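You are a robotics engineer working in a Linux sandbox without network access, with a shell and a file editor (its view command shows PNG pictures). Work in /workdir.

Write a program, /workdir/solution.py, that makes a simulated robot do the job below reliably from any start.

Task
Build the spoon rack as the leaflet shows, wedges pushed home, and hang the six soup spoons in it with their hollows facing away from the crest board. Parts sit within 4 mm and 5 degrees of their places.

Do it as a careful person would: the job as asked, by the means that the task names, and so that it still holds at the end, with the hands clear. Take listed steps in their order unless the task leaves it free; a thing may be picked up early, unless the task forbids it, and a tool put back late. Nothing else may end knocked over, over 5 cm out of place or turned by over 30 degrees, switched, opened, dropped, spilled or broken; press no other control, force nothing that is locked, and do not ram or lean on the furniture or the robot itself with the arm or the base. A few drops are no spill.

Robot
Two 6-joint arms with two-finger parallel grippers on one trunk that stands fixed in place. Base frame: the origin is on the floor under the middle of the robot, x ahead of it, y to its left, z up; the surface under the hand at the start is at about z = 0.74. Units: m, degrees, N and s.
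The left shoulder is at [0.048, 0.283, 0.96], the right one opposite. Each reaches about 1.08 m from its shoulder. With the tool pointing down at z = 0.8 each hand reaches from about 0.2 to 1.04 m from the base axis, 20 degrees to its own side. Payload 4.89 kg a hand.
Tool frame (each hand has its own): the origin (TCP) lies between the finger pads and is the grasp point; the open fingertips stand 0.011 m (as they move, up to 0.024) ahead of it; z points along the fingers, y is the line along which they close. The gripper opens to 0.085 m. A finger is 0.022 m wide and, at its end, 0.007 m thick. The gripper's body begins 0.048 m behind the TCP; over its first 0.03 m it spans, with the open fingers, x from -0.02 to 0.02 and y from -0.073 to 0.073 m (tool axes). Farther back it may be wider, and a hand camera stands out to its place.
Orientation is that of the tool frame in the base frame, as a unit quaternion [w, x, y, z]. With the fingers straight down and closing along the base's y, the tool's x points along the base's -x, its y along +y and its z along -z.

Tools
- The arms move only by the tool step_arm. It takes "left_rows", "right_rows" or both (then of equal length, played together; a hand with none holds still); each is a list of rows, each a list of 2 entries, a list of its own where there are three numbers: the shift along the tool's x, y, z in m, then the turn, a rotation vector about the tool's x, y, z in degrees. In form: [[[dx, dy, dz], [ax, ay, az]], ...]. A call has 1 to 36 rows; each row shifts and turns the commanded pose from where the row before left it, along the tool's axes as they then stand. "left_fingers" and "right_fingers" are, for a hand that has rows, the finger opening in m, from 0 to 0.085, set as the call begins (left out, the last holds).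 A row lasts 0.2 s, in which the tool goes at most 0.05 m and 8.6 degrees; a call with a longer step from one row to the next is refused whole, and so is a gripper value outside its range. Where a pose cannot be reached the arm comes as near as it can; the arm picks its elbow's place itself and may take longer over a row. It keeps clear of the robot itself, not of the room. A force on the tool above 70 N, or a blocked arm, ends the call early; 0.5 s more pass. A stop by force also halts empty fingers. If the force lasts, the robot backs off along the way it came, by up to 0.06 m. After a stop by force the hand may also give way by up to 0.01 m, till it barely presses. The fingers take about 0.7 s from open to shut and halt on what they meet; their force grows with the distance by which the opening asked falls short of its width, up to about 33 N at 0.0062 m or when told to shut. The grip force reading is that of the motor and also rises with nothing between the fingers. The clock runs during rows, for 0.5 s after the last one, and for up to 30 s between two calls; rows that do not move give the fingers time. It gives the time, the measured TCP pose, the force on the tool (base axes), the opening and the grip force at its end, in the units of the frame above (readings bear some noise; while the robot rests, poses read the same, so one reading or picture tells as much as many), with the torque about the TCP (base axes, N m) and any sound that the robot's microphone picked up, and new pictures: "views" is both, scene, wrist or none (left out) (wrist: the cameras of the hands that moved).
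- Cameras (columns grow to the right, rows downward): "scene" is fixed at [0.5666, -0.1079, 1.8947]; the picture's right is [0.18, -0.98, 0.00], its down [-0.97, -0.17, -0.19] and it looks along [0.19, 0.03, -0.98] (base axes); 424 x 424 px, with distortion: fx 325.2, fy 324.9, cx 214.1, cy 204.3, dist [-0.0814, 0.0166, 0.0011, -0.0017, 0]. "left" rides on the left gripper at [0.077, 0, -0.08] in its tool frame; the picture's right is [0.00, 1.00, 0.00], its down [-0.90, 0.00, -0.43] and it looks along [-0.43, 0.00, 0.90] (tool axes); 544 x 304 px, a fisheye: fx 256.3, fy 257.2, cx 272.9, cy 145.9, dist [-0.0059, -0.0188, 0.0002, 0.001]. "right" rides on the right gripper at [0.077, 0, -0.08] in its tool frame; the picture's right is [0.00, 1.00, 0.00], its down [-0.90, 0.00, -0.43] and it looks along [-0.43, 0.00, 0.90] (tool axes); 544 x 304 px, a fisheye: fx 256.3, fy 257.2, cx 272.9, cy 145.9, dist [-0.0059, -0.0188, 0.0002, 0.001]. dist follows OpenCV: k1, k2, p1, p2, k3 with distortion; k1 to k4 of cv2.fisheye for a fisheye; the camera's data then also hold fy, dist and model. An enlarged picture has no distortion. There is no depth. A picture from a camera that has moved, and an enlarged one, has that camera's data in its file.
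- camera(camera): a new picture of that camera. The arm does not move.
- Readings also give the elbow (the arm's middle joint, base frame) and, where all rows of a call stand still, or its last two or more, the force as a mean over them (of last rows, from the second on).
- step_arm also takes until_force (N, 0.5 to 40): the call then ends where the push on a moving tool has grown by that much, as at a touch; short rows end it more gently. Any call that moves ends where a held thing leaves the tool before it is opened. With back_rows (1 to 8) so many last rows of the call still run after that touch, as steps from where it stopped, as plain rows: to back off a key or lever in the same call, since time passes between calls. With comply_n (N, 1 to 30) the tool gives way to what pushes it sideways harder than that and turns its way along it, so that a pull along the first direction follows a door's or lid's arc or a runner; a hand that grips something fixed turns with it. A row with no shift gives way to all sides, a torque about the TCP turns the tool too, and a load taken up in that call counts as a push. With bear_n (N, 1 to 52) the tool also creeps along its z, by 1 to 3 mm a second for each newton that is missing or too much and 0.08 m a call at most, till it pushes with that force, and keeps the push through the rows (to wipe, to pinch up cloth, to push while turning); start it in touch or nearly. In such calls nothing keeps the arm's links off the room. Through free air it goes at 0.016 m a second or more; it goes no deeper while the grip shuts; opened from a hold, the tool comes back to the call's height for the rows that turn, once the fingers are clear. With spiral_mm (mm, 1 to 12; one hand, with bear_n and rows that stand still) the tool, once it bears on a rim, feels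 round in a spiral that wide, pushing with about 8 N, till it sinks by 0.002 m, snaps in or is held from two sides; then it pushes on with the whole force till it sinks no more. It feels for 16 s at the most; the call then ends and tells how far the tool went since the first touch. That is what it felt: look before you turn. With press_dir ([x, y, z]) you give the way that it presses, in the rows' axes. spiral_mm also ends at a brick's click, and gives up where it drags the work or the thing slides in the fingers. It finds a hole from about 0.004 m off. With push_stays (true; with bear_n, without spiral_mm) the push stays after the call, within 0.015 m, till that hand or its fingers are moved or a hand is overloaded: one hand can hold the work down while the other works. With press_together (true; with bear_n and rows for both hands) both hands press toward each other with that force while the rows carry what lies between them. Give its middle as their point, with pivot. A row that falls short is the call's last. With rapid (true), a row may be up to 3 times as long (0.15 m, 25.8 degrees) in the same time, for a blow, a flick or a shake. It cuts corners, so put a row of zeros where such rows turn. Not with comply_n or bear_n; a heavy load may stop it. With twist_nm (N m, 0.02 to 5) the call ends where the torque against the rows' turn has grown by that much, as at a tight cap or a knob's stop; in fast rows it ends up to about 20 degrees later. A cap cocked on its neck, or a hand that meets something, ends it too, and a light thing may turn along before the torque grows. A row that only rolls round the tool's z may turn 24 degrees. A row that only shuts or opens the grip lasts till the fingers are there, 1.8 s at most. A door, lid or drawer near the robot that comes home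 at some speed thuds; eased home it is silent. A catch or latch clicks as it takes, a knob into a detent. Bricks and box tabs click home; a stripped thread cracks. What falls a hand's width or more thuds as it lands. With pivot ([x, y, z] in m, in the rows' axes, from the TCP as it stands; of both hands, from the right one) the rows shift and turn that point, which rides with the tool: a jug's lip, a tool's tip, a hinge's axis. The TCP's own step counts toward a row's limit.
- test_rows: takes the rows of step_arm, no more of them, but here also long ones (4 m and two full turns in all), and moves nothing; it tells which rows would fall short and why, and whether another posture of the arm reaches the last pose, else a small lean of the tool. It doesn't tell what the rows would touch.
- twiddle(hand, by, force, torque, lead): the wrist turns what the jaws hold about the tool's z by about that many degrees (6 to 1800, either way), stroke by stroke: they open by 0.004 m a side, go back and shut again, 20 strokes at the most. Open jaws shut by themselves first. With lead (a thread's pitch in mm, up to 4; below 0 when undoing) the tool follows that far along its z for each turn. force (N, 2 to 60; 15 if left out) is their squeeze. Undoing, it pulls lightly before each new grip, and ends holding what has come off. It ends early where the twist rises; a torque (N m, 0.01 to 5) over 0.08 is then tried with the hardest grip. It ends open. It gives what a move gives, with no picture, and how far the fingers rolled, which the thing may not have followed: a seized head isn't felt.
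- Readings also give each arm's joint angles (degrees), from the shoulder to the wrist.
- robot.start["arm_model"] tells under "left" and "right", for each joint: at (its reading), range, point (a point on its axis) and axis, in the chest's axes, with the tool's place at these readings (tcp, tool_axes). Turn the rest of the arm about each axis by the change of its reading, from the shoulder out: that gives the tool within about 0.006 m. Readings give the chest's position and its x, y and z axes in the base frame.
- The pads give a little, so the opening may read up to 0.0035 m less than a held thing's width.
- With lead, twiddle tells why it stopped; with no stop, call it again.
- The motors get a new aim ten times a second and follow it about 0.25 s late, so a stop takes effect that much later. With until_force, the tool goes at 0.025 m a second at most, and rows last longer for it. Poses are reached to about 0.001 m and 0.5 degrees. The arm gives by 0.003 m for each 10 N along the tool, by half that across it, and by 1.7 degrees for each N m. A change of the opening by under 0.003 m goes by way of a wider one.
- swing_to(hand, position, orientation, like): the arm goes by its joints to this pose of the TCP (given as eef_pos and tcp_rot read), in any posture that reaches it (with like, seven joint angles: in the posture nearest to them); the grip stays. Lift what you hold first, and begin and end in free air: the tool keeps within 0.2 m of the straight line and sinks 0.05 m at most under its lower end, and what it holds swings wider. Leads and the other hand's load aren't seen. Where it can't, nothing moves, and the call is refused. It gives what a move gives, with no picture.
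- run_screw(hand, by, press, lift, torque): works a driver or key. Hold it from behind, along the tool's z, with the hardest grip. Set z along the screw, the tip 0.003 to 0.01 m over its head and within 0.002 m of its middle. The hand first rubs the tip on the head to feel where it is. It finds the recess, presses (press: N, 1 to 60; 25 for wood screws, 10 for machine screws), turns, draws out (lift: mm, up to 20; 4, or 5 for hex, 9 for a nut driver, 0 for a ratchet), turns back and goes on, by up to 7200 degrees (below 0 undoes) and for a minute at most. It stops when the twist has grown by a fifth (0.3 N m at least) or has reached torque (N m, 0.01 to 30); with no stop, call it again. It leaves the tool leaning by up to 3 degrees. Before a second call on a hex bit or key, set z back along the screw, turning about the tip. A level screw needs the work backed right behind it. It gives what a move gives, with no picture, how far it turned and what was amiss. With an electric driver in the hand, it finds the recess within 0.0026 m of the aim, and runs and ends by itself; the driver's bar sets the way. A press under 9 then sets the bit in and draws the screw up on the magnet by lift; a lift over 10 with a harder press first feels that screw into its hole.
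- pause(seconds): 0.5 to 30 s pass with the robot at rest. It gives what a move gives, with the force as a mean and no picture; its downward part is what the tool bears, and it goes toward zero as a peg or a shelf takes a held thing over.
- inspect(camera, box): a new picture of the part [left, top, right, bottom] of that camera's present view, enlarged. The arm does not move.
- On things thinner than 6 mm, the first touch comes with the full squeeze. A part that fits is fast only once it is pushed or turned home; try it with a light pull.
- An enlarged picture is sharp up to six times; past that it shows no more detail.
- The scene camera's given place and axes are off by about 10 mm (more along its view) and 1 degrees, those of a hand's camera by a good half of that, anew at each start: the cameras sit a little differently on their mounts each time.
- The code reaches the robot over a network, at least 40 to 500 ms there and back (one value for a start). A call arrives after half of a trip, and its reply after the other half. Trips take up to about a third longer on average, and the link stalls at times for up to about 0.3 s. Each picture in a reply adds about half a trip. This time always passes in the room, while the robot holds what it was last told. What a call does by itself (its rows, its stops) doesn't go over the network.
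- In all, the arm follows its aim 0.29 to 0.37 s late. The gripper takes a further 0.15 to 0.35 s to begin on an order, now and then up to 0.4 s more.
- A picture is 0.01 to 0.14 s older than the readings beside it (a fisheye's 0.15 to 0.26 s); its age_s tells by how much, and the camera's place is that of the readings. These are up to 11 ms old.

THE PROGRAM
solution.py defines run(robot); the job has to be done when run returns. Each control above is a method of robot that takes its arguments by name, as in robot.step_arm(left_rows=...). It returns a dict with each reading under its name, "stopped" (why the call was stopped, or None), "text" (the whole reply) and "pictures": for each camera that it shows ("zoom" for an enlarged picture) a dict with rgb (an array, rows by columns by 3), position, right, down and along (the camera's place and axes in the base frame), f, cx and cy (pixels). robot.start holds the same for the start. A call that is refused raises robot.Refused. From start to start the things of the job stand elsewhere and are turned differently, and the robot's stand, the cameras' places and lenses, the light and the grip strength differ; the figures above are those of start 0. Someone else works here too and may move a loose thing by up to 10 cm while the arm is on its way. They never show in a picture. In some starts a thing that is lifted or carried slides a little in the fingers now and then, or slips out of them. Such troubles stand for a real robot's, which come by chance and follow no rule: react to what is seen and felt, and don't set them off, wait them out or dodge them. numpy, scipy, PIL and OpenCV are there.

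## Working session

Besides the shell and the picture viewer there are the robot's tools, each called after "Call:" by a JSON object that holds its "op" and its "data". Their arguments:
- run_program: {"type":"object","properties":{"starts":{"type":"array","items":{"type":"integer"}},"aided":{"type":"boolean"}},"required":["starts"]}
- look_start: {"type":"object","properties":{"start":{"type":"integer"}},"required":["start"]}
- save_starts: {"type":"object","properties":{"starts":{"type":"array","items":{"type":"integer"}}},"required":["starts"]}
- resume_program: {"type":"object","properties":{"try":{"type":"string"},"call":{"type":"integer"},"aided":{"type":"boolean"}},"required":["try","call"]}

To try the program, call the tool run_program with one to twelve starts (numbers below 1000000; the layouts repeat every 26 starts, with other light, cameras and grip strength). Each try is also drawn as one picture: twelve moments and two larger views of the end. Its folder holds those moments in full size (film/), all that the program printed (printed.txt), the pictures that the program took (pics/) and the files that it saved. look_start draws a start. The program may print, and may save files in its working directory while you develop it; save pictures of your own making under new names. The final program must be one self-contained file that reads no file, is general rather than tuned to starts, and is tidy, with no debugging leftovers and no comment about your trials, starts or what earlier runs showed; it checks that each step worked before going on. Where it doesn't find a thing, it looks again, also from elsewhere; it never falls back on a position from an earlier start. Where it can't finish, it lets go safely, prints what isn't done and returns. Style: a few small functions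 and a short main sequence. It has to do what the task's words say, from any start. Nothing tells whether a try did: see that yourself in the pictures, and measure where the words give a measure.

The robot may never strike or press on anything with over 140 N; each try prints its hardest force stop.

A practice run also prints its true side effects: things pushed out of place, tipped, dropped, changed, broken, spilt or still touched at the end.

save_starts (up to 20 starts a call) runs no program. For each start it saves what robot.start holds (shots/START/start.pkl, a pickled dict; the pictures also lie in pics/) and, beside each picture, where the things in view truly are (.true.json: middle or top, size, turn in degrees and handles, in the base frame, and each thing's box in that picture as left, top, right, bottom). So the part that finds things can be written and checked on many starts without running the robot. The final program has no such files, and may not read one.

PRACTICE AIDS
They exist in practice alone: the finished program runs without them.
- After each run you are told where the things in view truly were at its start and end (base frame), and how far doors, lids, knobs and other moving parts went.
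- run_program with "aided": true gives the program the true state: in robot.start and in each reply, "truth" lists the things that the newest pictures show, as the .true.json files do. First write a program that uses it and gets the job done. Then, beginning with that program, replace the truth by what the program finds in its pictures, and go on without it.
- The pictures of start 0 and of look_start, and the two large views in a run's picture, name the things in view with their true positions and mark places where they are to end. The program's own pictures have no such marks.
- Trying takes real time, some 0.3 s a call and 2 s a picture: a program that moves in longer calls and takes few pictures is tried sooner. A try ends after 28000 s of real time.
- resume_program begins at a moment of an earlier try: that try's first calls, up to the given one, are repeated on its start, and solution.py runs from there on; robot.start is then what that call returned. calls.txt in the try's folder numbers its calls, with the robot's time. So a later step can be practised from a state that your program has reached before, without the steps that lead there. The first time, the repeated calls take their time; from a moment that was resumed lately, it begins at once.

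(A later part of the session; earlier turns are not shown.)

```bash
cd /workdir; python dev/sum.py 017; for s in 17 9; do awk '/^== fill 0 /,/^== fill 2 /' runs/017_start$s/log.txt | cut -c1-170; done
```

```text
4 t=466  0:L20 1:L0 2:L0 3:R10(rev) 4:R50[no free way for right arm](rev)[no free way for right arm](rev) == review  #
    we [] sp []
9 t=1960  0:R30 1:L10+++ 2:R0 3:R20(rev) 4:R50 5:L50 6:L0>R10 7:[a wedge was not found](rev) 7:L0>L20 8:L60 9:R0 10:R40 11:R40++ 12:R20++ 13:R24>L40++ 14:R10>[fingers did not get hold of short ](rev) 14:R10>[fingers did not get hold of short ](rev) 14:R10>[fingers did not get hold of short ](rev) 14:[a short was not found](rev) 14:[a short was not found][SKIPPED a short ] end cpu446
    we [(99.0, 1), (99.2, 1), (98.9, 1), (98.3, 0)] sp [(144, 0), (144, 2), (144, 0), (99, -10), (99, -17)]
10 t=382  0:L30 1:L10 2:R0 3:R20(rev) 4: == fill 4 a 
    we [] sp []
11 t=534  0:R20 1:L10 2:R0 3:R20(rev) 4:R50 5:L50 6: == fill 6 a 
    we [(101.4, 0), (95.6, 0)] sp []
12 t=1859 L16> 0:[side is not where it was](rev) 0:L20++++++++[a side did not go in](rev) 0:++++++++[a side did not go in](rev) 0:++++++++[a side did not go in](rev) 0:+++++++ 1:L10 2:L0++++++++[lower shelf did not go in](rev) 2:+L0[rack is not where it was](rev) 2:[rack is not where it was](rev) 2:R10>[shelf slipped out of right hand](rev) 2:R10>R10>R10>[shelf slipped out of right hand][ENDED Traceback (most recent call last] end cpu547
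    we [] sp []
14 t=114  == place_foo
    we [] sp []
17 t=1657 L16> 0:L10 1:L10 2:L0 3:L10(rev) 4:L0>R50 5:L50 6:R10 7:L10 8:L30 9:R0++ 10:R40 11:R40 12:R40 13:R12>L40 14:R36t>L40++ end cpu357
    we [(99.4, 1), (98.7, 1), (99.1, 1), (97.1, 1)] sp [(144, -1), (144, 1), (144, -1), (99, -12), (99, -17), (99, -9)]
18 t=1771 R0>R48> 0:R30+++ 1:L10 2:R0 3:R10(rev) 4:R30 5:L40 6:R0 7:L12>L20 8:L60 9:R0 10:R30 11:R24t>L40 12:L10 13:R0>L40[short slipped out of left hand](rev)[left arm was stopped: stopped in row 1](rev) 13:R40++ 14:R0>L40 end cpu360
    we [(99.0, 0), (100.4, 0), (98.3, 1), (98.2, 0)] sp [(144, 0), (144, -1), (144, -1), (99, -16), (99, -8), (99, -17)]
19 t=447 R16> 0:L20 1:L0 2:L0 3:L20(rev) 4: == fill 4 a 
    we [] sp []
20 t=113  == place_foo
    we [] sp []
21 t=1413  0:L30+ 1:L20 2:R0 3:R30(rev) 4:R50 5:L50 6:R10+ 7:L10 8:L60 9:R0 10:R40++ 11:R24t>R40 12:R10 13:R12>[fingers did not get hold of short ](rev) 13:R12>[fingers did not get hold of short ](rev) 13: == fill 13 a
    we [(100.3, 1), (97.7, 0), (99.3, 1), (96.8, 1)] sp [(144, 0), (144, 1), (144, 3), (144, 0), (98, 11)]
23 t=189 L16>    fit foot 
    we [] sp []
== fill 0 a side #60 cpu101
 - locate side [940.5 291.1 852. ] #60 cpu101
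     l #61 t200 n14   at [ 949.3  329.7 1000.1] err [-0.2  0.4 -0.8] 0.3 F [ 0.2 -0.3 -0.1] w24.2   
     l #63 t205 n12   at [908.  245.9 997. ] err [-0.6 -0.2  1.3] 0.2 F [ 0.2  0.4 -0.1] w24.2   
   fit stand+ [24, 25] sup 0.81 seen 1413 [ 0.2 -0.1 -0.   0.   0.   0.1] 
   fit side [24, 25] sup 0.81 seen 475 [-0.1  0.  -0.1  0.   0.2  0.1] TRUE-belief [-0.4 -0.   0.1] yaw -0.1 tilt 0/0
 - grasp side left w10 at[  0   0 111] lean10 tw0 cam[ 0. -1.] cost 0.1 to seat #64 cpu103
     l #65 t211 n15 open 34.0  at [927.8 294.9 941.9] err [-0.5 -0.4  0.8] 0.4 F [0.2 0.3 0.3] w34.3   
   fit side [26] sup 0.81 seen 194 [-0.  -0.2 -0.1 -0.  -0.2 -0.3] TRUE-belief [-0.2 -0.1  0.3] yaw 0.2 tilt 0/0
     l #67 t214 n3   at [933.3 294.  915.7] err [0.6 0.2 0.4] 0.4 F [-1.2  0.3  0.5] w34.3   
     l #68 t215 n1   at [932.8 293.9 915.2] err [0.6 0.2 0.1] 0.2 F [ 0.3 -0.2  0.1] w34.3   
     l #69 t217 n5  {'until_force': 5} at [935.1 293.5 901.1] err [ 0.6  0.6 -0.2] 0.2 F [-0.1 -0.2  0.5] w34.3   
     l #70 t218 n1 open 0.0  at [935.1 293.4 901.1] err [ 0.6  0.5 -0.2] 0.2 F [ 0.3 -0.2 -0.1] w9.9   
     l #71 t220 n6   at [935.8 293.5 935.5] err [1.3 0.6 0.2] 0.2 F [ 0.6  0.4 -1.6] w9.9   
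 - insert  #71 cpu103
     l #72 t227 n21   at [827.5 -70.3 943.1] err [-0.4 -0.9 -2.3] 0.3 F [-0.1  1.1 -1.3] w9.9   
   fit side [27] sup 0.82 seen 105 [ 0.3  0.3  0.1  0.5 -0.3  0.3] TRUE-belief [0.6 0.  0.2] yaw -0.0 tilt 1/1
   fit foot [27] sup 0.81 seen 280 [ 0.4 -0.7 -0.  -0.  -0.  -0.1] TRUE-belief [ 0.7 -0.2 -0.7] yaw -0.1 tilt 0/0
     l #74 t230 n3   at [827.3 -69.4 923.9] err [0.2 0.1 0.5] 0.1 F [ 0.2  0.3 -1.8] w9.9   
     l #75 t232 n1   at [827.4 -69.4 923.4] err [0.5 0.4 1.1] 0.4 F [ 0.  -0.3 -1. ] w9.9   
     l #76 t232 n1   at [827.3 -69.5 922.9] err [0.7 0.6 1.2] 0.1 F [-0.2 -0.6 -0.8] w9.9   
     l #77 t236 n15  {'until_force': 10} at [827.3 -69.9 896.3] err [0.6 0.4 4.6] 0.1 F [0.3 0.4 4.8] w9.9   
     l #78 t239 n1 open 20.0  at [827.3 -70.  896.3] err [0.6 0.3 4.6] 0.1 F [-0.7  0.2 -0.5] w20.3   
     l #79 t240 n4   at [821.1 -71.3 931.5] err [ 1.6 -0.4  0.5] 0.1 F [-0.9 -0.1 -0.2] w20.3   
 - verify  #79 cpu106
     l #81 t247 n20   at [846.1  -3.5 959.7] err [-0.2 -0.8  1.5] 0.1 F [ 0.8 -0.6  0.1] w20.3   
   fit foot+ [28, 29] sup 0.73 seen 864 [ 0.3  0.2 -0.   0.   0.   0.1] TRUE-belief [ 0.5  0.  -0.7] yaw -0.2 tilt 0/0
   fit side [28, 29] sup 0.76 seen 438 [-0.   0.4 -0.8  0.3  0.2  0. ] TRUE-belief [-0.5 -0.2 -0.3] yaw -0.2 tilt 0/0
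  TRUE rack: si[99.7  1.6 85. ] y0 t0
== fill 1 a side #82 cpu107
 - locate side [911.6 216.3 852. ] #82 cpu107
     l #83 t252 n9   at [ 907.3  250.9 1002.7] err [-0.  -0.2  0.8] 0.3 F [-0.3  0.4  0.9] w20.3   
     l #85 t256 n10   at [940.6 333.  950.4] err [ 2.8  1.3 -0. ] 0.3 F [0.3 0.3 0.3] w20.3   
   fit stand+ [30, 31] sup 0.86 seen 911 [-0.1  0.4 -0.   0.   0.  -0.1] 
   fit side [30, 31] sup 0.81 seen 394 [ 0.1  0.  -0.2  0.1  0.1  0.1] TRUE-belief [-0.8 -0.3  0.2] yaw 0.1 tilt 0/0
 - grasp side left w10 at[  0  17 119] lean10 tw0 cam[ 0. -1.] cost 0.0 to seat #86 cpu109
     l #87 t267 n34 open 34.0  at [914.7 214.5 948. ] err [-0.3 -0.4 -1. ] 0.4 F [ 0.9 -0.1 -0.6] w34.4   
   fit side [32] sup 0.86 seen 202 [ 0.1 -0.3 -0.2  0.2 -0.2 -0.2] TRUE-belief [-0.5 -0.3  0.5] yaw 0.3 tilt 0/0
     l #89 t270 n3   at [918.5 213.4 924.3] err [-0.8  0.1  0.4] 0.2 F [ 0.7 -0.5 -0.1] w34.4   
     l #90 t271 n1   at [919.  212.3 923.7] err [-0.8 -1.   0.4] 0.4 F [-1.   0.3 -0.4] w34.4   
     l #91 t272 n1   at [919.3 213.9 923.8] err [-0.7  0.   0.6] 0.2 F [0.2 0.2 0.1] w34.4   
     l #92 t274 n5  {'until_force': 5} at [922.1 212.9 910.5] err [-0.2 -0.1  1.1] 0.2 F [-0.5  0.4  0.2] w34.4   
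     l #93 t275 n1   at [921.8 213.  909.2] err [0.  0.5 0.7] 0.4 F [-0.7 -0.6 -0.1] w34.4   
     l #94 t276 n1 open 0.0  at [921.9 212.9 909.2] err [0.1 0.4 0.7] 0.4 F [0.  0.2 0.4] w9.8   
     l #95 t278 n6   at [921.3 213.2 944.1] err [-0.5  0.7  1.6] 0.4 F [ 0.2 -0.6 -2. ] w9.8   
 - insert  #95 cpu110
     l #96 t281 n10   at [820.6 131.5 953.9] err [-1.5  0.9  1.2] 0.4 F [ 0.3  0.1 -2. ] w9.8   
   fit side [33] sup 0.80 seen 120 [ 0.7  0.1 -0.1  0.7 -0.1  0.5] TRUE-belief [0.4 0.3 0.7] yaw 0.7 tilt 0/1
   fit foot+ [33] sup 0.82 seen 542 [-0.6 -0.1 -0.   0.   0.  -0.2] TRUE-belief [ 0.6 -0.5 -0.7] yaw 0.1 tilt 0/0
     l #98 t284 n3   at [823.4 128.9 929.9] err [ 0.2 -1.7  0.7] 0.3 F [-0.4  0.  -2. ] w9.8   
     l #99 t285 n1   at [822.2 130.9 929.3] err [-0.3 -1.2  0.2] 0.1 F [-0.3 -0.1 -2. ] w9.8   
     l #100 t290 n15  {'until_force': 10} at [823.1 131.3 904.3] err [ 0.6 -0.7  0.2] 0.2 F [-0.5 -0.6  0.6] w9.8 stopped in row 15 (left hand): the force on the tool cha
     l #101 t291 n1 open 20.0  at [823.4 132.4 904.3] err [0.9 0.4 0.2] 0.2 F [-0.2 -0.2  0.3] w20.2   
     l #102 t293 n4   at [815.6 131.3 943.5] err [-0.2 -0.2  0. ] 0.2 F [-0.3 -0.8  0.3] w20.2   
 - verify  #102 cpu111
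     l #104 t301 n27   at [840.3 184.2 961.4] err [ 0.4  0.9 -0.4] 0.3 F [-0.1 -0.3  0.2] w20.2   
   fit foot+ [34, 35] sup 0.78 seen 1176 [ 0.9  0.3 -0.   0.   0.   0.1] TRUE-belief [ 0.2  0.3 -0.7] yaw 0.0 tilt 0/0
   fit side [34, 35] sup 0.75 seen 410 [-0.1  0.  -0.2  0.   0.2  0. ] TRUE-belief [-0.3  0.2 -0.1] yaw -0.0 tilt 0/0
  TRUE rack: si[-100.4    1.5   85. ] y0 t0 si[99.7  1.6 85. ] y0 t0
== fill 2 the lower shelf #105 cpu113
== fill 0 a side #38 cpu68
 - locate side [882.  126.3 852. ] #38 cpu69
     r #39 t151 n9   at [870.2  80.4 997.4] err [-0.5 -0.3 -1.2] 0.2 F [-0.2  0.   0.5] w85.4   
     r #41 t154 n8   at [772.2 141.3 959.3] err [-0.1 -1.   0.5] 0.2 F [ 0.1 -0.3  0.3] w85.4   
   fit stand+ [19, 20] sup 0.82 seen 1501 [ 0.3 -0.5 -0.   0.  -0.   0. ] 
   fit side [19, 20] sup 0.81 seen 532 [-0.   0.  -0.1  0.  -0.  -0.1] TRUE-belief [0.3 0.1 0.1] yaw 0.3 tilt 0/0
 - grasp side right w10 at[  0   4 113] lean30 tw0 cam[ 0. -1.] cost 0.3 to seat #42 cpu70
     r #43 t161 n19 open 34.0  at [852.2 120.3 936.3] err [-0.6  0.4  1.2] 0.2 F [-1.  -0.3  0.7] w33.6   
   fit side [21] sup 0.87 seen 189 [ 0.1  0.9 -0.   0.1 -0.1  0. ] TRUE-belief [-0.6 -0.   0.1] yaw 0.2 tilt 0/0
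     r #45 t164 n3   at [865.7 123.  911.5] err [ 0.1  0.1 -0.5] 0.2 F [ 0.1 -0.2  0. ] w33.6   
     r #46 t165 n1   at [865.6 122.9 912.5] err [ 0.1  0.3 -0.2] 0.3 F [-0.3 -0.1  0.2] w33.6   
     r #47 t167 n5  {'until_force': 5} at [871.9 124.3 899.9] err [-0.4  0.3 -0.7] 0.3 F [-0.3  0.3  0.6] w33.6   
     r #48 t168 n1 open 0.0  at [872.  124.2 899.7] err [-0.3  0.2 -0.9] 0.2 F [0.9 0.  0.4] w10.3   
     r #49 t170 n6   at [870.7 124.1 934. ] err [-1.6  0.1 -0.6] 0.4 F [-0.2 -0.5 -1.4] w10.3   
 - insert  #49 cpu71
     r #50 t174 n14   at [ 869.3 -181.9  943.6] err [-0.7 -0.4  0.6] 0.2 F [ 0.1 -0.2 -1.6] w10.3   
   fit side [22] sup 0.78 seen 110 [-1.8 -0.1  0.3 -0.1 -1.5  0.2] TRUE-belief [-3.   0.2 -0.2] yaw 0.7 tilt 0/1
   fit foot [22] sup 0.96 seen 191 [ 0.2 -0.4 -0.  -0.  -0.   0.1] TRUE-belief [1.  0.5 0. ] yaw 0.4 tilt 0/0
     r #52 t177 n3   at [ 869.5 -181.7  920.3] err [-0.7  0.1  0.3] 0.3 F [-0.5 -0.8 -0.9] w10.3   
     r #53 t178 n1   at [ 870.3 -180.8  919.3] err [ 0.   1.  -0.4] 0.3 F [-0.2 -0.8 -2.3] w10.3   
     r #54 t179 n1   at [ 870.1 -182.4  920.4] err [ 0.2 -0.   0.3] 0.3 F [ 0.5 -1.1 -1.6] w10.3   
     r #55 t180 n1   at [ 869.7 -181.8  919.4] err [-0.   0.1 -0.5] 0.2 F [ 0.  -0.6 -1. ] w10.3   
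     r #56 t184 n15  {'until_force': 10} at [ 869.9 -181.4  894.7] err [0.2 0.5 4.8] 0.2 F [-0.1 -0.1  7.5] w10.3   
     r #57 t186 n1 open 20.0  at [ 869.9 -181.4  894.7] err [0.2 0.5 4.8] 0.2 F [-0.7 -1.1  0.6] w20.5   
     r #58 t188 n4   at [ 849.3 -181.8  923.7] err [-0.5  1.  -0.8] 0.2 F [ 0.1 -0.8  0.2] w20.5   
 - verify  #58 cpu71
     r #60 t194 n18   at [ 855.  -179.6  973.5] err [ 0.5  1.5 -0.6] 0.1 F [-0.1  0.6 -0.2] w20.5   
   fit foot+ [23, 24] sup 0.85 seen 902 [-0.5  0.5 -0.  -0.  -0.  -0.1] TRUE-belief [ 0.5 -0.1  0. ] yaw 0.5 tilt 0/0
   fit side [23, 24] sup 0.82 seen 506 [-0.   0.1  0.6  0.2 -0.  -0.1] TRUE-belief [ 0.  -0.3 -0.6] yaw 0.6 tilt 0/0
  TRUE rack: si[100.2   0.8  85. ] y0 t0
== fill 1 a side #61 cpu72
 - locate side [865.3 204.2 852. ] #61 cpu73
     r #62 t199 n14   at [ 472.1 -288.4 1116.4] err [ 0.6 -2.4 -0.4] 0.2 F [ 0.  -0.6 -0.8] w20.5   
     l #63 t202 n10   at [ 833.3  236.4 1000.4] err [ 1.8 -0.4  1.8] 0.2 F [0.6 1.  0.7] w85.2   
     l #65 t207 n11   at [882.6 300.6 968.3] err [-0.7 -1.1 -1.4] 0.1 F [-0.2 -0.9  0.3] w85.2   
   fit stand+ [25, 26] sup 0.78 seen 1158 [-0.2 -0.2  0.   0.  -0.   0. ] 
   fit side [25, 26] sup 0.72 seen 544 [-0.   0.   0.2  0.1 -0.   0.1] TRUE-belief [-0.1 -0.4 -0.2] yaw 0.0 tilt 0/0
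 - grasp side left w10 at[  0   0 111] lean10 tw0 cam[ 0. -1.] cost 0.1 to seat #66 cpu75
     l #67 t214 n18 open 34.0  at [852.1 201.7 941.7] err [-0.3 -0.1  0.3] 0.3 F [0.5 0.3 0.6] w34.3   
   fit side [27] sup 0.84 seen 179 [ 0.2  0.6 -0.7 -0.2 -0.1 -0.3] TRUE-belief [-0.7 -0.3  0.5] yaw 0.3 tilt 0/0
     l #69 t217 n3   at [856.8 202.5 915.9] err [-0.1 -0.2  0.1] 0.2 F [0.7 0.1 0.5] w34.3   
     l #70 t218 n5  {'until_force': 5} at [858.3 202.5 901.7] err [-1.  -0.7 -0.3] 0.2 F [-0.7  0.1 -0.3] w34.3   
     l #71 t219 n1   at [858.3 204.2 901.9] err [-1.9  0.3 -0.4] 0.3 F [ 0.1 -0.1  0.1] w34.3   
     l #72 t220 n1   at [860.4 203.2 902.1] err [-0.4  0.  -0.3] 0.3 F [ 0.  -0.1  0.3] w34.3   
     l #73 t222 n1   at [859.7 203.4 901.6] err [-0.4  0.3 -0.7] 0.2 F [0.9 0.2 0.1] w34.3   
     l #74 t223 n1 open 0.0  at [859.3 203.2 902.6] err [-0.8  0.1  0.3] 0.2 F [-0.4  0.6 -0.3] w10.1   
     l #75 t225 n6   at [859.3 203.7 937.9] err [-0.8  0.6  1.6] 0.2 F [ 0.5 -0.3 -1.4] w10.1   
 - insert  #75 cpu75
     l #76 t228 n10   at [864.6  18.9 944.4] err [-1.1  0.1 -0. ] 0.2 F [-0.9 -0.1 -1.7] w10.1   
   fit side [28] sup 0.74 seen 101 [-1.   0.3  1.6  0.2  0.3  0.1] TRUE-belief [ 0.  -0.1 -0. ] yaw 0.5 tilt 0/1
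   fit foot+ [28] sup 0.81 seen 570 [ 0.5 -0.2  0.  -0.  -0.  -0. ] TRUE-belief [0.7 0.4 0. ] yaw 0.5 tilt 0/0
     l #78 t231 n3   at [865.8  18.  922. ] err [-0.2 -0.4  1. ] 0.3 F [ 0.1 -0.6 -1.5] w10.1   
     l #79 t234 n15  {'until_force': 10} at [865.3  18.3 914.9] err [-0.7 -0.1 -0.1] 0.3 F [-0.6  0.8 -2.6] w10.1 stopped in row 8 (left hand): the force on the tool chan
     l #80 t234 n1   at [867.7  18.5 920.9] err [-0.5  0.  -0.6] 0.2 F [ 0.   0.4 -1.7] w10.1   
     l #81 t237 n15  {'until_force': 10} at [866.8  17.9 917.3] err [-1.4 -0.6 -0.2] 0.4 F [-0.3 -0.6  0.7] w10.1 stopped in row 7 (left hand): the force on the tool chan
     l #82 t238 n1   at [865.1  18.3 921. ] err [ 0.1 -0.6 -0.6] 0.4 F [ 0.5 -0.2 -1.8] w10.1   
     l #83 t239 n1   at [863.6  18.5 921.4] err [-0.3 -0.3 -0.5] 0.1 F [ 0.   0.  -1.1] w10.1   
     l #84 t241 n15  {'until_force': 10} at [863.5  18.4 916.2] err [-0.4 -0.4 -0.2] 0.5 F [0.9 0.2 0.6] w10.1 stopped in row 7 (left hand): the force on the tool changed
     l #85 t242 n1   at [865.2  19.6 920.8] err [-0.6 -0.7 -0.8] 0.3 F [ 0.   0.6 -1.6] w10.1   
     l #86 t243 n1   at [865.3  19.9 921.5] err [-0.7 -0.6 -0.5] 0.3 F [ 0.7 -0.3 -2.2] w10.1   
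     l #87 t247 n15  {'until_force': 10} at [864.8  19.2 897.6] err [-1.2 -1.3  0.1] 0.4 F [0.3 0.5 0.5] w10.1 stopped in row 15 (left hand): the force on the tool change
     l #88 t248 n1 open 20.0  at [865.7  19.7 897.4] err [-0.3 -0.8 -0.1] 0.4 F [ 1.6 -0.1  0.6] w20.5   
     l #89 t250 n4   at [857.6  20.1 936.3] err [-1.3  0.1 -0.6] 0.4 F [-0.3  0.6 -0.5] w20.5   
 - verify  #89 cpu76
     l #91 t256 n20   at [882.7  85.9 957.8] err [-1.7  0.4  0.7] 0.2 F [0.6 0.1 0.8] w20.5   
   fit foot+ [29, 30] sup 0.77 seen 1249 [-0.6 -0.2  0.   0.  -0.   0.1] TRUE-belief [-0.1 -0.2  0. ] yaw 0.4 tilt 0/0
   fit side [29, 30] sup 0.79 seen 478 [-0.1  0.2  0.6  0.2 -0.1 -0. ] TRUE-belief [ 0.3 -0.3 -0.6] yaw 0.4 tilt 0/0
  TRUE rack: si[100.2   1.8  85. ] y0 t0 si[-100.     3.2   85. ] y0 t0
== fill 2 the lower shelf #92 cpu77
```

View /workdir/runs/017_start17/film.png

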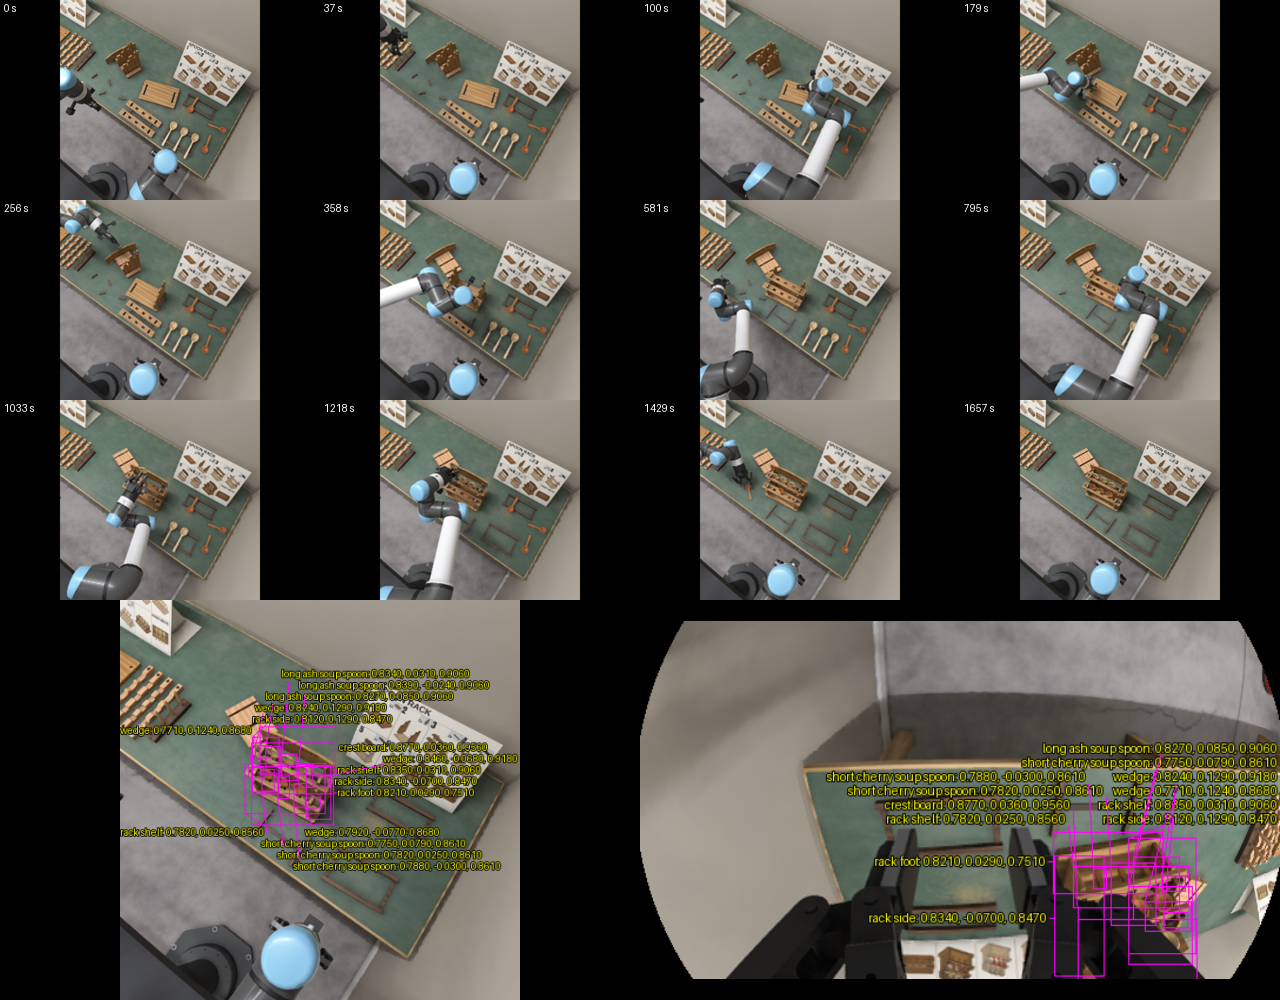

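```bash
cd /workdir; ls runs/017_start17/ runs/017_start17/film start0 start0/pics; cat start0/pics/000_scene.json | head -c 1500; echo; awk '/^== fill 12 /,/^== fill 13 /' runs/017_start17/log.txt | cut -c1-190
```

```text
runs/017_start17/:
calls.txt
film
film.png
log.pkl
log.txt
pics
printed.txt
room.pkl
solution.py

runs/017_start17/film:
00_0s.png
01_37s.png
02_100s.png
03_179s.png
04_256s.png
05_358s.png
06_581s.png
07_795s.png
08_1033s.png
09_1218s.png
10_1429s.png
11_1657s.png

start0:
pics

start0/pics:
000_left.json
000_left.png
000_right.json
000_right.png
000_scene.json
000_scene.png
{"position": [0.5666, -0.1079, 1.8947], "right": [0.1758, -0.9844, 0.0], "down": [-0.9664, -0.1726, -0.1906], "along": [0.1876, 0.0335, -0.9817], "f": 325.2, "cx": 214.1, "cy": 204.3, "fy": 324.9, "dist": [-0.0814, 0.0166, 0.0011, -0.0017, 0], "model": "radial", "age_s": 0.108}
== fill 12 a short spoon #403 cpu299
 - locate short cherry spoon [ 941.7 -275.2  760.7] #403 cpu300
     r #404 t1259 n21   at [ 922.1 -247.2  850.2] err [ 1.5 -0.1 -0.9] 0.2 F [ 1.1  0.  -0.1] w34.7   
     r #406 t1265 n9   at [ 879.1 -240.5  826.1] err [0.6 0.8 0.2] 0.1 F [-1.   0.   0.6] w34.7   
   fit short cherry spoon [106, 107] sup 0.81 seen 234 [-0.5  0.   0.2  0.1 -0.2 -0.1] TRUE-belief [ 0.7  0.1 -0.9] yaw 0.3 tilt 0/0
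   fit short cherry spoon [106, 107] sup 0.73 seen 230 [ -0.6   0.   -0.  -24.3  -0.5  -0. ] TRUE-belief [ 0.9  0.2 -0.7] yaw 0.4 tilt 0/4
   fit short cherry spoon [106, 107] sup 0.66 seen 231 [-0.5 -0.1 -0.3 21.1 -0.8 -0.1] TRUE-belief [ 0.8  0.4 -0.5] yaw 0.0 tilt 0/7
 - grasp short cherry spoon right w23 at[43  0  2] lean40 tw0 cam[-1.  0.] cost 2.4 to seat #407 cpu302
     r #408 t1272 n11 open 39.0  at [ 903.6 -275.5  812.2] err [-0.3  0.2  0.3] 0.3 F [-0.5  0.   0. ] w39.1   
   fit short cherry spoon [108] sup 0.77 seen 102 [-0.9 -0.4  0.8  0.3 -1.6  0.2] TRUE-belief [ 1.7  0.6 -1.7] yaw 0.1 tilt 0/1
   fit short cherry spoon [106, 107, 108] sup 0.69 seen 335 [ 0.1 -0.1 -0.1 -0.5 -0.2  0. ] TRUE-belief [ 0.7  0.2 -0.8] yaw 0.3 tilt 0/0
     r #410 t1277 n3   at [ 920.1 -275.8  792.2] err [-0.5 -0.6  0.5] 0.1 F [-0.1  0.2  0.3] w39.1   
     r #411 t1279 n5  {'until_force': 5} at [ 929.4 -275.6  781. ] err [-0.2 -0.4  0.1] 0.3 F [-0.4  0.4  0.6] w39.1   
     r #412 t1281 n1   at [ 930.3 -275.1  781. ] err [ 0.7 -0.3  0. ] 0.2 F [ 0.8 -1.  -0.4] w39.1   
     r #413 t1284 n1 open 0.0  at [ 930.3 -275.1  780.9] err [ 0.7 -0.3 -0.1] 0.2 F [0.3 0.5 0. ] w22.4   
     r #414 t1286 n6   at [ 929.9 -274.9  815.1] err [ 0.3 -0.1  0.1] 0.2 F [ 0.3 -0.4 -0.9] w22.4   
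 - insert  #414 cpu302
     r #415 t1299 n35   at [760.9  24.1 963. ] err [ 0.1  0.8 -1.6] 0.4 F [0.1 0.6 0.3] w22.4   
   fit short cherry spoon [109] sup 0.66 seen 83 [-0.1  0.   0.3 -0.1  0.3  0.5] TRUE-belief [-0.1 -0.2  0. ] yaw -87.1 tilt 90/90
   fit foot+ [109] sup 0.74 seen 896 [ 0.  -0.2 -0.   0.   0.  -0.2] TRUE-belief [ 0.3  0.2 -0.7] yaw 0.0 tilt 0/0
     r #417 t1309 n3   at [760.7  21.9 942. ] err [ 0.2 -0.8 -0.5] 0.3 F [0.5 0.3 0.4] w22.4   
     r #418 t1311 n1   at [761.2  23.4 942.3] err [ 0.8 -0.3 -0.1] 0.1 F [ 0.4 -0.6  0.2] w22.4   
     r #419 t1318 n26  {'until_force': 3} at [760.7  22.9 891.2] err [ 0.3 -0.6 -0.2] 0.1 F [ 1.1  0.5 -0.8] w22.4   
     r #420 t1320 n1 open 33.0  at [760.7  23.  891.4] err [ 0.3 -0.5 -0. ] 0.1 F [ 0.4 -0.1 -0.1] w32.6   
     r #421 t1323 n4   at [730.   20.4 916.1] err [-0.1  0.1 -1.2] 0.1 F [-0.5  0.2 -0.4] w33.1   
 - verify  #421 cpu306
     r #423 t1330 n14   at [784.9 -26.8 977.9] err [ 0.5  1.7 -0.5] 0.3 F [ 0.6  0.6 -0.2] w33.1   
   fit foot+ [110, 111] sup 0.74 seen 2023 [ 0.1  0.2 -0.   0.   0.   0.1] TRUE-belief [ 0.1  0.3 -0.7] yaw -0.1 tilt 0/0
   fit short cherry spoon [110, 111] sup 0.68 seen 139 [  0.2   0.4  -1.2 -11.   -1.1  -1.2] TRUE-belief [0.6 0.2 1.7] yaw -0.5 tilt 78/79
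  TRUE rack: sp[ -0.1 -39.2  99. ] y96 t78
== fill 13 a short spoon #424 cpu307
```

```bash
cd /workdir; awk '/^== fill 13 /,/^== review/' runs/017_start21/log.txt | cut -c1-175 | head -50; ls runs/017_start21/pics | tail -24 | tr '\n' ' '
```

```text
== fill 13 a short spoon #381 cpu251
 - locate short cherry spoon [ 914.4 -474.1  756. ] #381 cpu257
     r #382 t1235 n15   at [ 911.2 -438.6  846.6] err [1.  0.7 0.2] 0.1 F [ 0.  -0.3  0.4] w33.2   
     r #384 t1241 n9   at [ 876.7 -413.1  821.3] err [0.1 0.  0.1] 0.2 F [-0.6 -0.5 -0.7] w33.2   
   fit short cherry spoon [107, 108] sup 0.64 seen 249 [-0.4 -1.  -2.3 -9.5  2.4 -0.7] TRUE-belief [-0.4  0.3  0.3] yaw 0.2 tilt 13/13
   fit short cherry spoon [107, 108] sup 0.54 seen 241 [-0.6 -2.  -1.2 -7.5  0.4 -1.6] TRUE-belief [-0.5  0.7  0. ] yaw 0.6 tilt 13/23
   fit short cherry spoon [107, 108] sup 0.65 seen 249 [-0.4  0.2 -2.5 17.9  2.4 -0. ] TRUE-belief [-0.4  0.3  0.3] yaw 0.1 tilt 13/13
 - grasp short cherry spoon right w15 at[87  0 -3] lean12 tw0 cam[1. 0.] cost 4.6 to [ 715.6  285.9 -128.3] #385 cpu263
     r #386 t1255 n19 open 27.0  at [ 918.3 -423.   823.4] err [ 0.5 -0.8 -0.6] 0.2 F [0.9 0.2 0.4] w27.4   
   fit short cherry spoon [109] sup 0.61 seen 114 [0.5 0.  0.7 0.1 0.3 0.1] TRUE-belief [-0.4 -0.1 -0.4] yaw 0.1 tilt 13/13
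   fit short cherry spoon [107, 108, 109] sup 0.68 seen 362 [ 0.2  0.   0.2  0.4  0.4 -0. ] TRUE-belief [-0.4  0.1  0.1] yaw 0.2 tilt 13/13
     r #388 t1260 n3   at [ 922.  -423.8  798.7] err [0.2 0.5 0.7] 0.1 F [ 0.5 -0.7 -0.2] w27.4   
     r #389 t1261 n1   at [ 921.9 -423.9  797.7] err [0.1 0.9 0.4] 0.3 F [-0.2 -0.1  0.7] w27.4   
     r #390 t1264 n5  {'until_force': 5} at [ 923.9 -426.2  783.9] err [0.1 0.1 0.4] 0.3 F [ 0.2 -0.2  0.2] w27.4   
     r #391 t1266 n1 open 0.0  at [ 924.5 -425.7  786.5] err [0.7 0.6 3. ] 0.3 F [-1.4  1.5  4.1] w0.0   
     r #392 t1269 n1 open 27.0  at [ 924.5 -425.8  786.6] err [0.7 0.5 3.1] 0.4 F [ 0.  -1.1  0.2] w27.0   
     r #393 t1272 n4   at [ 918.7 -422.5  823.6] err [ 0.6 -0.4  0.7] 0.3 F [0.  0.2 0.4] w27.0   
!! TROUBLE the fingers did not get hold of the short cherry spoon
== review  #393 cpu264
== fill 13 a short spoon #407 cpu278
 - locate short cherry spoon [ 894.9 -460.6  757.1] #407 cpu282
     r #408 t1338 n27   at [ 876.5 -439.   847.6] err [ 2.1 -0.  -1.8] 0.3 F [-0.4  0.   0.3] w27.0   
     r #410 t1344 n8   at [ 838.7 -425.2  825.2] err [ 0.9 -0.2 -1.7] 0.2 F [-0.1 -1.1 -0.1] w27.0   
   fit short cherry spoon [117, 118] sup 0.73 seen 220 [-0.  -1.  -3.3 -4.6  2.1 -0.8] TRUE-belief [ 0.  -0.   0.1] yaw 0.2 tilt 11/10
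   fit short cherry spoon [117, 118] sup 0.60 seen 221 [ -0.2  -1.8  -1.2 -19.9   3.3  -2.1] TRUE-belief [ 0.3  0.3 -1.2] yaw 0.3 tilt 11/11
   fit short cherry spoon [117, 118] sup 0.66 seen 219 [-0.3  0.9 -3.8 18.7  1.9 -0.3] TRUE-belief [0.2 0.1 0.6] yaw 0.2 tilt 11/13
 - grasp short cherry spoon right w15 at[87  0 -3] lean12 tw0 cam[1. 0.] cost 4.6 to [ 715.6  285.9 -128.3] #411 cpu289
     r #412 t1356 n11 open 27.0  at [ 933.7 -424.3  822.3] err [ 1.4  0.4 -1.1] 0.2 F [-0.1 -0.6  0.5] w27.0   
   fit short cherry spoon [119] sup 0.72 seen 111 [ 0.8 -0.3  0.3 -0.1  0.  -0.4] TRUE-belief [-0.7 -0.3 -0.3] yaw 0.5 tilt 11/10
   fit short cherry spoon [117, 118, 119] sup 0.64 seen 333 [-0.  -0.  -0.1 -0.5  0.1 -0.1] TRUE-belief [0.  0.  0.2] yaw 0.3 tilt 11/10
     r #414 t1362 n3   at [ 931.5 -427.2  798.2] err [-0.  -0.   0.2] 0.2 F [ 0.3  0.  -0.2] w27.0   
     r #415 t1364 n1   at [ 931.5 -427.2  797.2] err [-0.6 -0.1 -0.2] 0.1 F [0.1 0.  0.2] w27.0   
     r #416 t1366 n5  {'until_force': 5} at [ 932.  -427.9  783.8] err [-0.2  0.7  0.3] 0.1 F [-0.3  0.   0. ] w27.0   
     r #417 t1369 n1 open 0.0  at [ 932.4 -427.6  786.7] err [0.2 1.  3.2] 0.2 F [-0.4  0.9  4.8] w0.0   
     r #418 t1372 n1 open 27.0  at [ 932.4 -427.7  786.9] err [0.2 0.9 3.4] 0.0 F [ 0.2  0.  -0.1] w26.8   
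     r #419 t1374 n4   at [ 932.  -423.5  823.3] err [0.  0.8 0. ] 0.0 F [ 0.6  0.2 -0.4] w26.8   
!! TROUBLE the fingers did not get hold of the short cherry spoon
== review  #419 cpu289
== fill 13 a short spoon #433 cpu301
456_right.json 456_right.png 458_right.json 458_right.png 460_right.json 460_right.png 462_right.json 462_right.png 464_right.json 464_right.png 473_right.json 473_right.png 475_right.json 475_right.png 477_right.json 477_right.png 479_right.json 479_right.png 481_right.json 481_right.png 483_right.json 483_right.png 485_right.json 485_right.png 
```

```bash
cd /workdir; ls runs/017_start21/pics | grep png | tail -36 | tr '\n' ' '; cat tmp/mo.py
```

```text
368_right.png 370_right.png 372_right.png 374_right.png 386_right.png 388_right.png 391_right.png 399_right.png 405_right.png 407_right.png 409_right.png 411_right.png 414_right.png 421_right.png 428_right.png 430_right.png 433_right.png 435_right.png 437_right.png 445_right.png 447_right.png 449_right.png 451_right.png 453_right.png 456_right.png 458_right.png 460_right.png 462_right.png 464_right.png 473_right.png 475_right.png 477_right.png 479_right.png 481_right.png 483_right.png 485_right.png import sys
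from PIL import Image
# mo.py out cols scale files...
out=sys.argv[1];cols=int(sys.argv[2]);sc=float(sys.argv[3]);fs=sys.argv[4:]
ims=[Image.open(f).convert('RGB') for f in fs]
ims=[i.resize((int(i.width*sc),int(i.height*sc)),Image.BICUBIC) for i in ims]
w=max(i.width for i in ims);h=max(i.height for i in ims)
W=Image.new('RGB',(w*cols,h*((len(ims)+cols-1)//cols)))
for k,i in enumerate(ims): W.paste(i,(k%cols*w,k//cols*h))
W.save(out)
```

```bash
cd /workdir; p=runs/017_start21/pics; python tmp/mo.py tmp/a.png 2 1.3 $p/428_right.png $p/430_right.png $p/433_right.png $p/435_right.png $p/437_right.png $p/462_right.png; grep -n "locate\|grasp" runs/017_start21/log.txt | tail -8 | cut -c1-150
```

```text
416: - locate long ash spoon [718.8 262.3 746. ] #337 cpu234
423: - grasp long ash spoon right w25 at[51  0  2] lean40 tw0 cam[ 1. -0.] cost 0.9 to seat #341 cpu236
447: - locate short cherry spoon [ 892.1 -349.2  761. ] #359 cpu243
453: - grasp short cherry spoon right w23 at[38  0 -3] lean10 tw0 cam[ 1. -0.] cost 0.0 to seat #363 cpu246
478: - locate short cherry spoon [ 914.4 -474.1  756. ] #381 cpu257
484: - grasp short cherry spoon right w15 at[87  0 -3] lean12 tw0 cam[1. 0.] cost 4.6 to [ 715.6  285.9 -128.3] #385 cpu263
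504: - locate short cherry spoon [ 894.9 -460.6  757.1] #407 cpu282
510: - grasp short cherry spoon right w15 at[87  0 -3] lean12 tw0 cam[1. 0.] cost 4.6 to [ 715.6  285.9 -128.3] #411 cpu289
```

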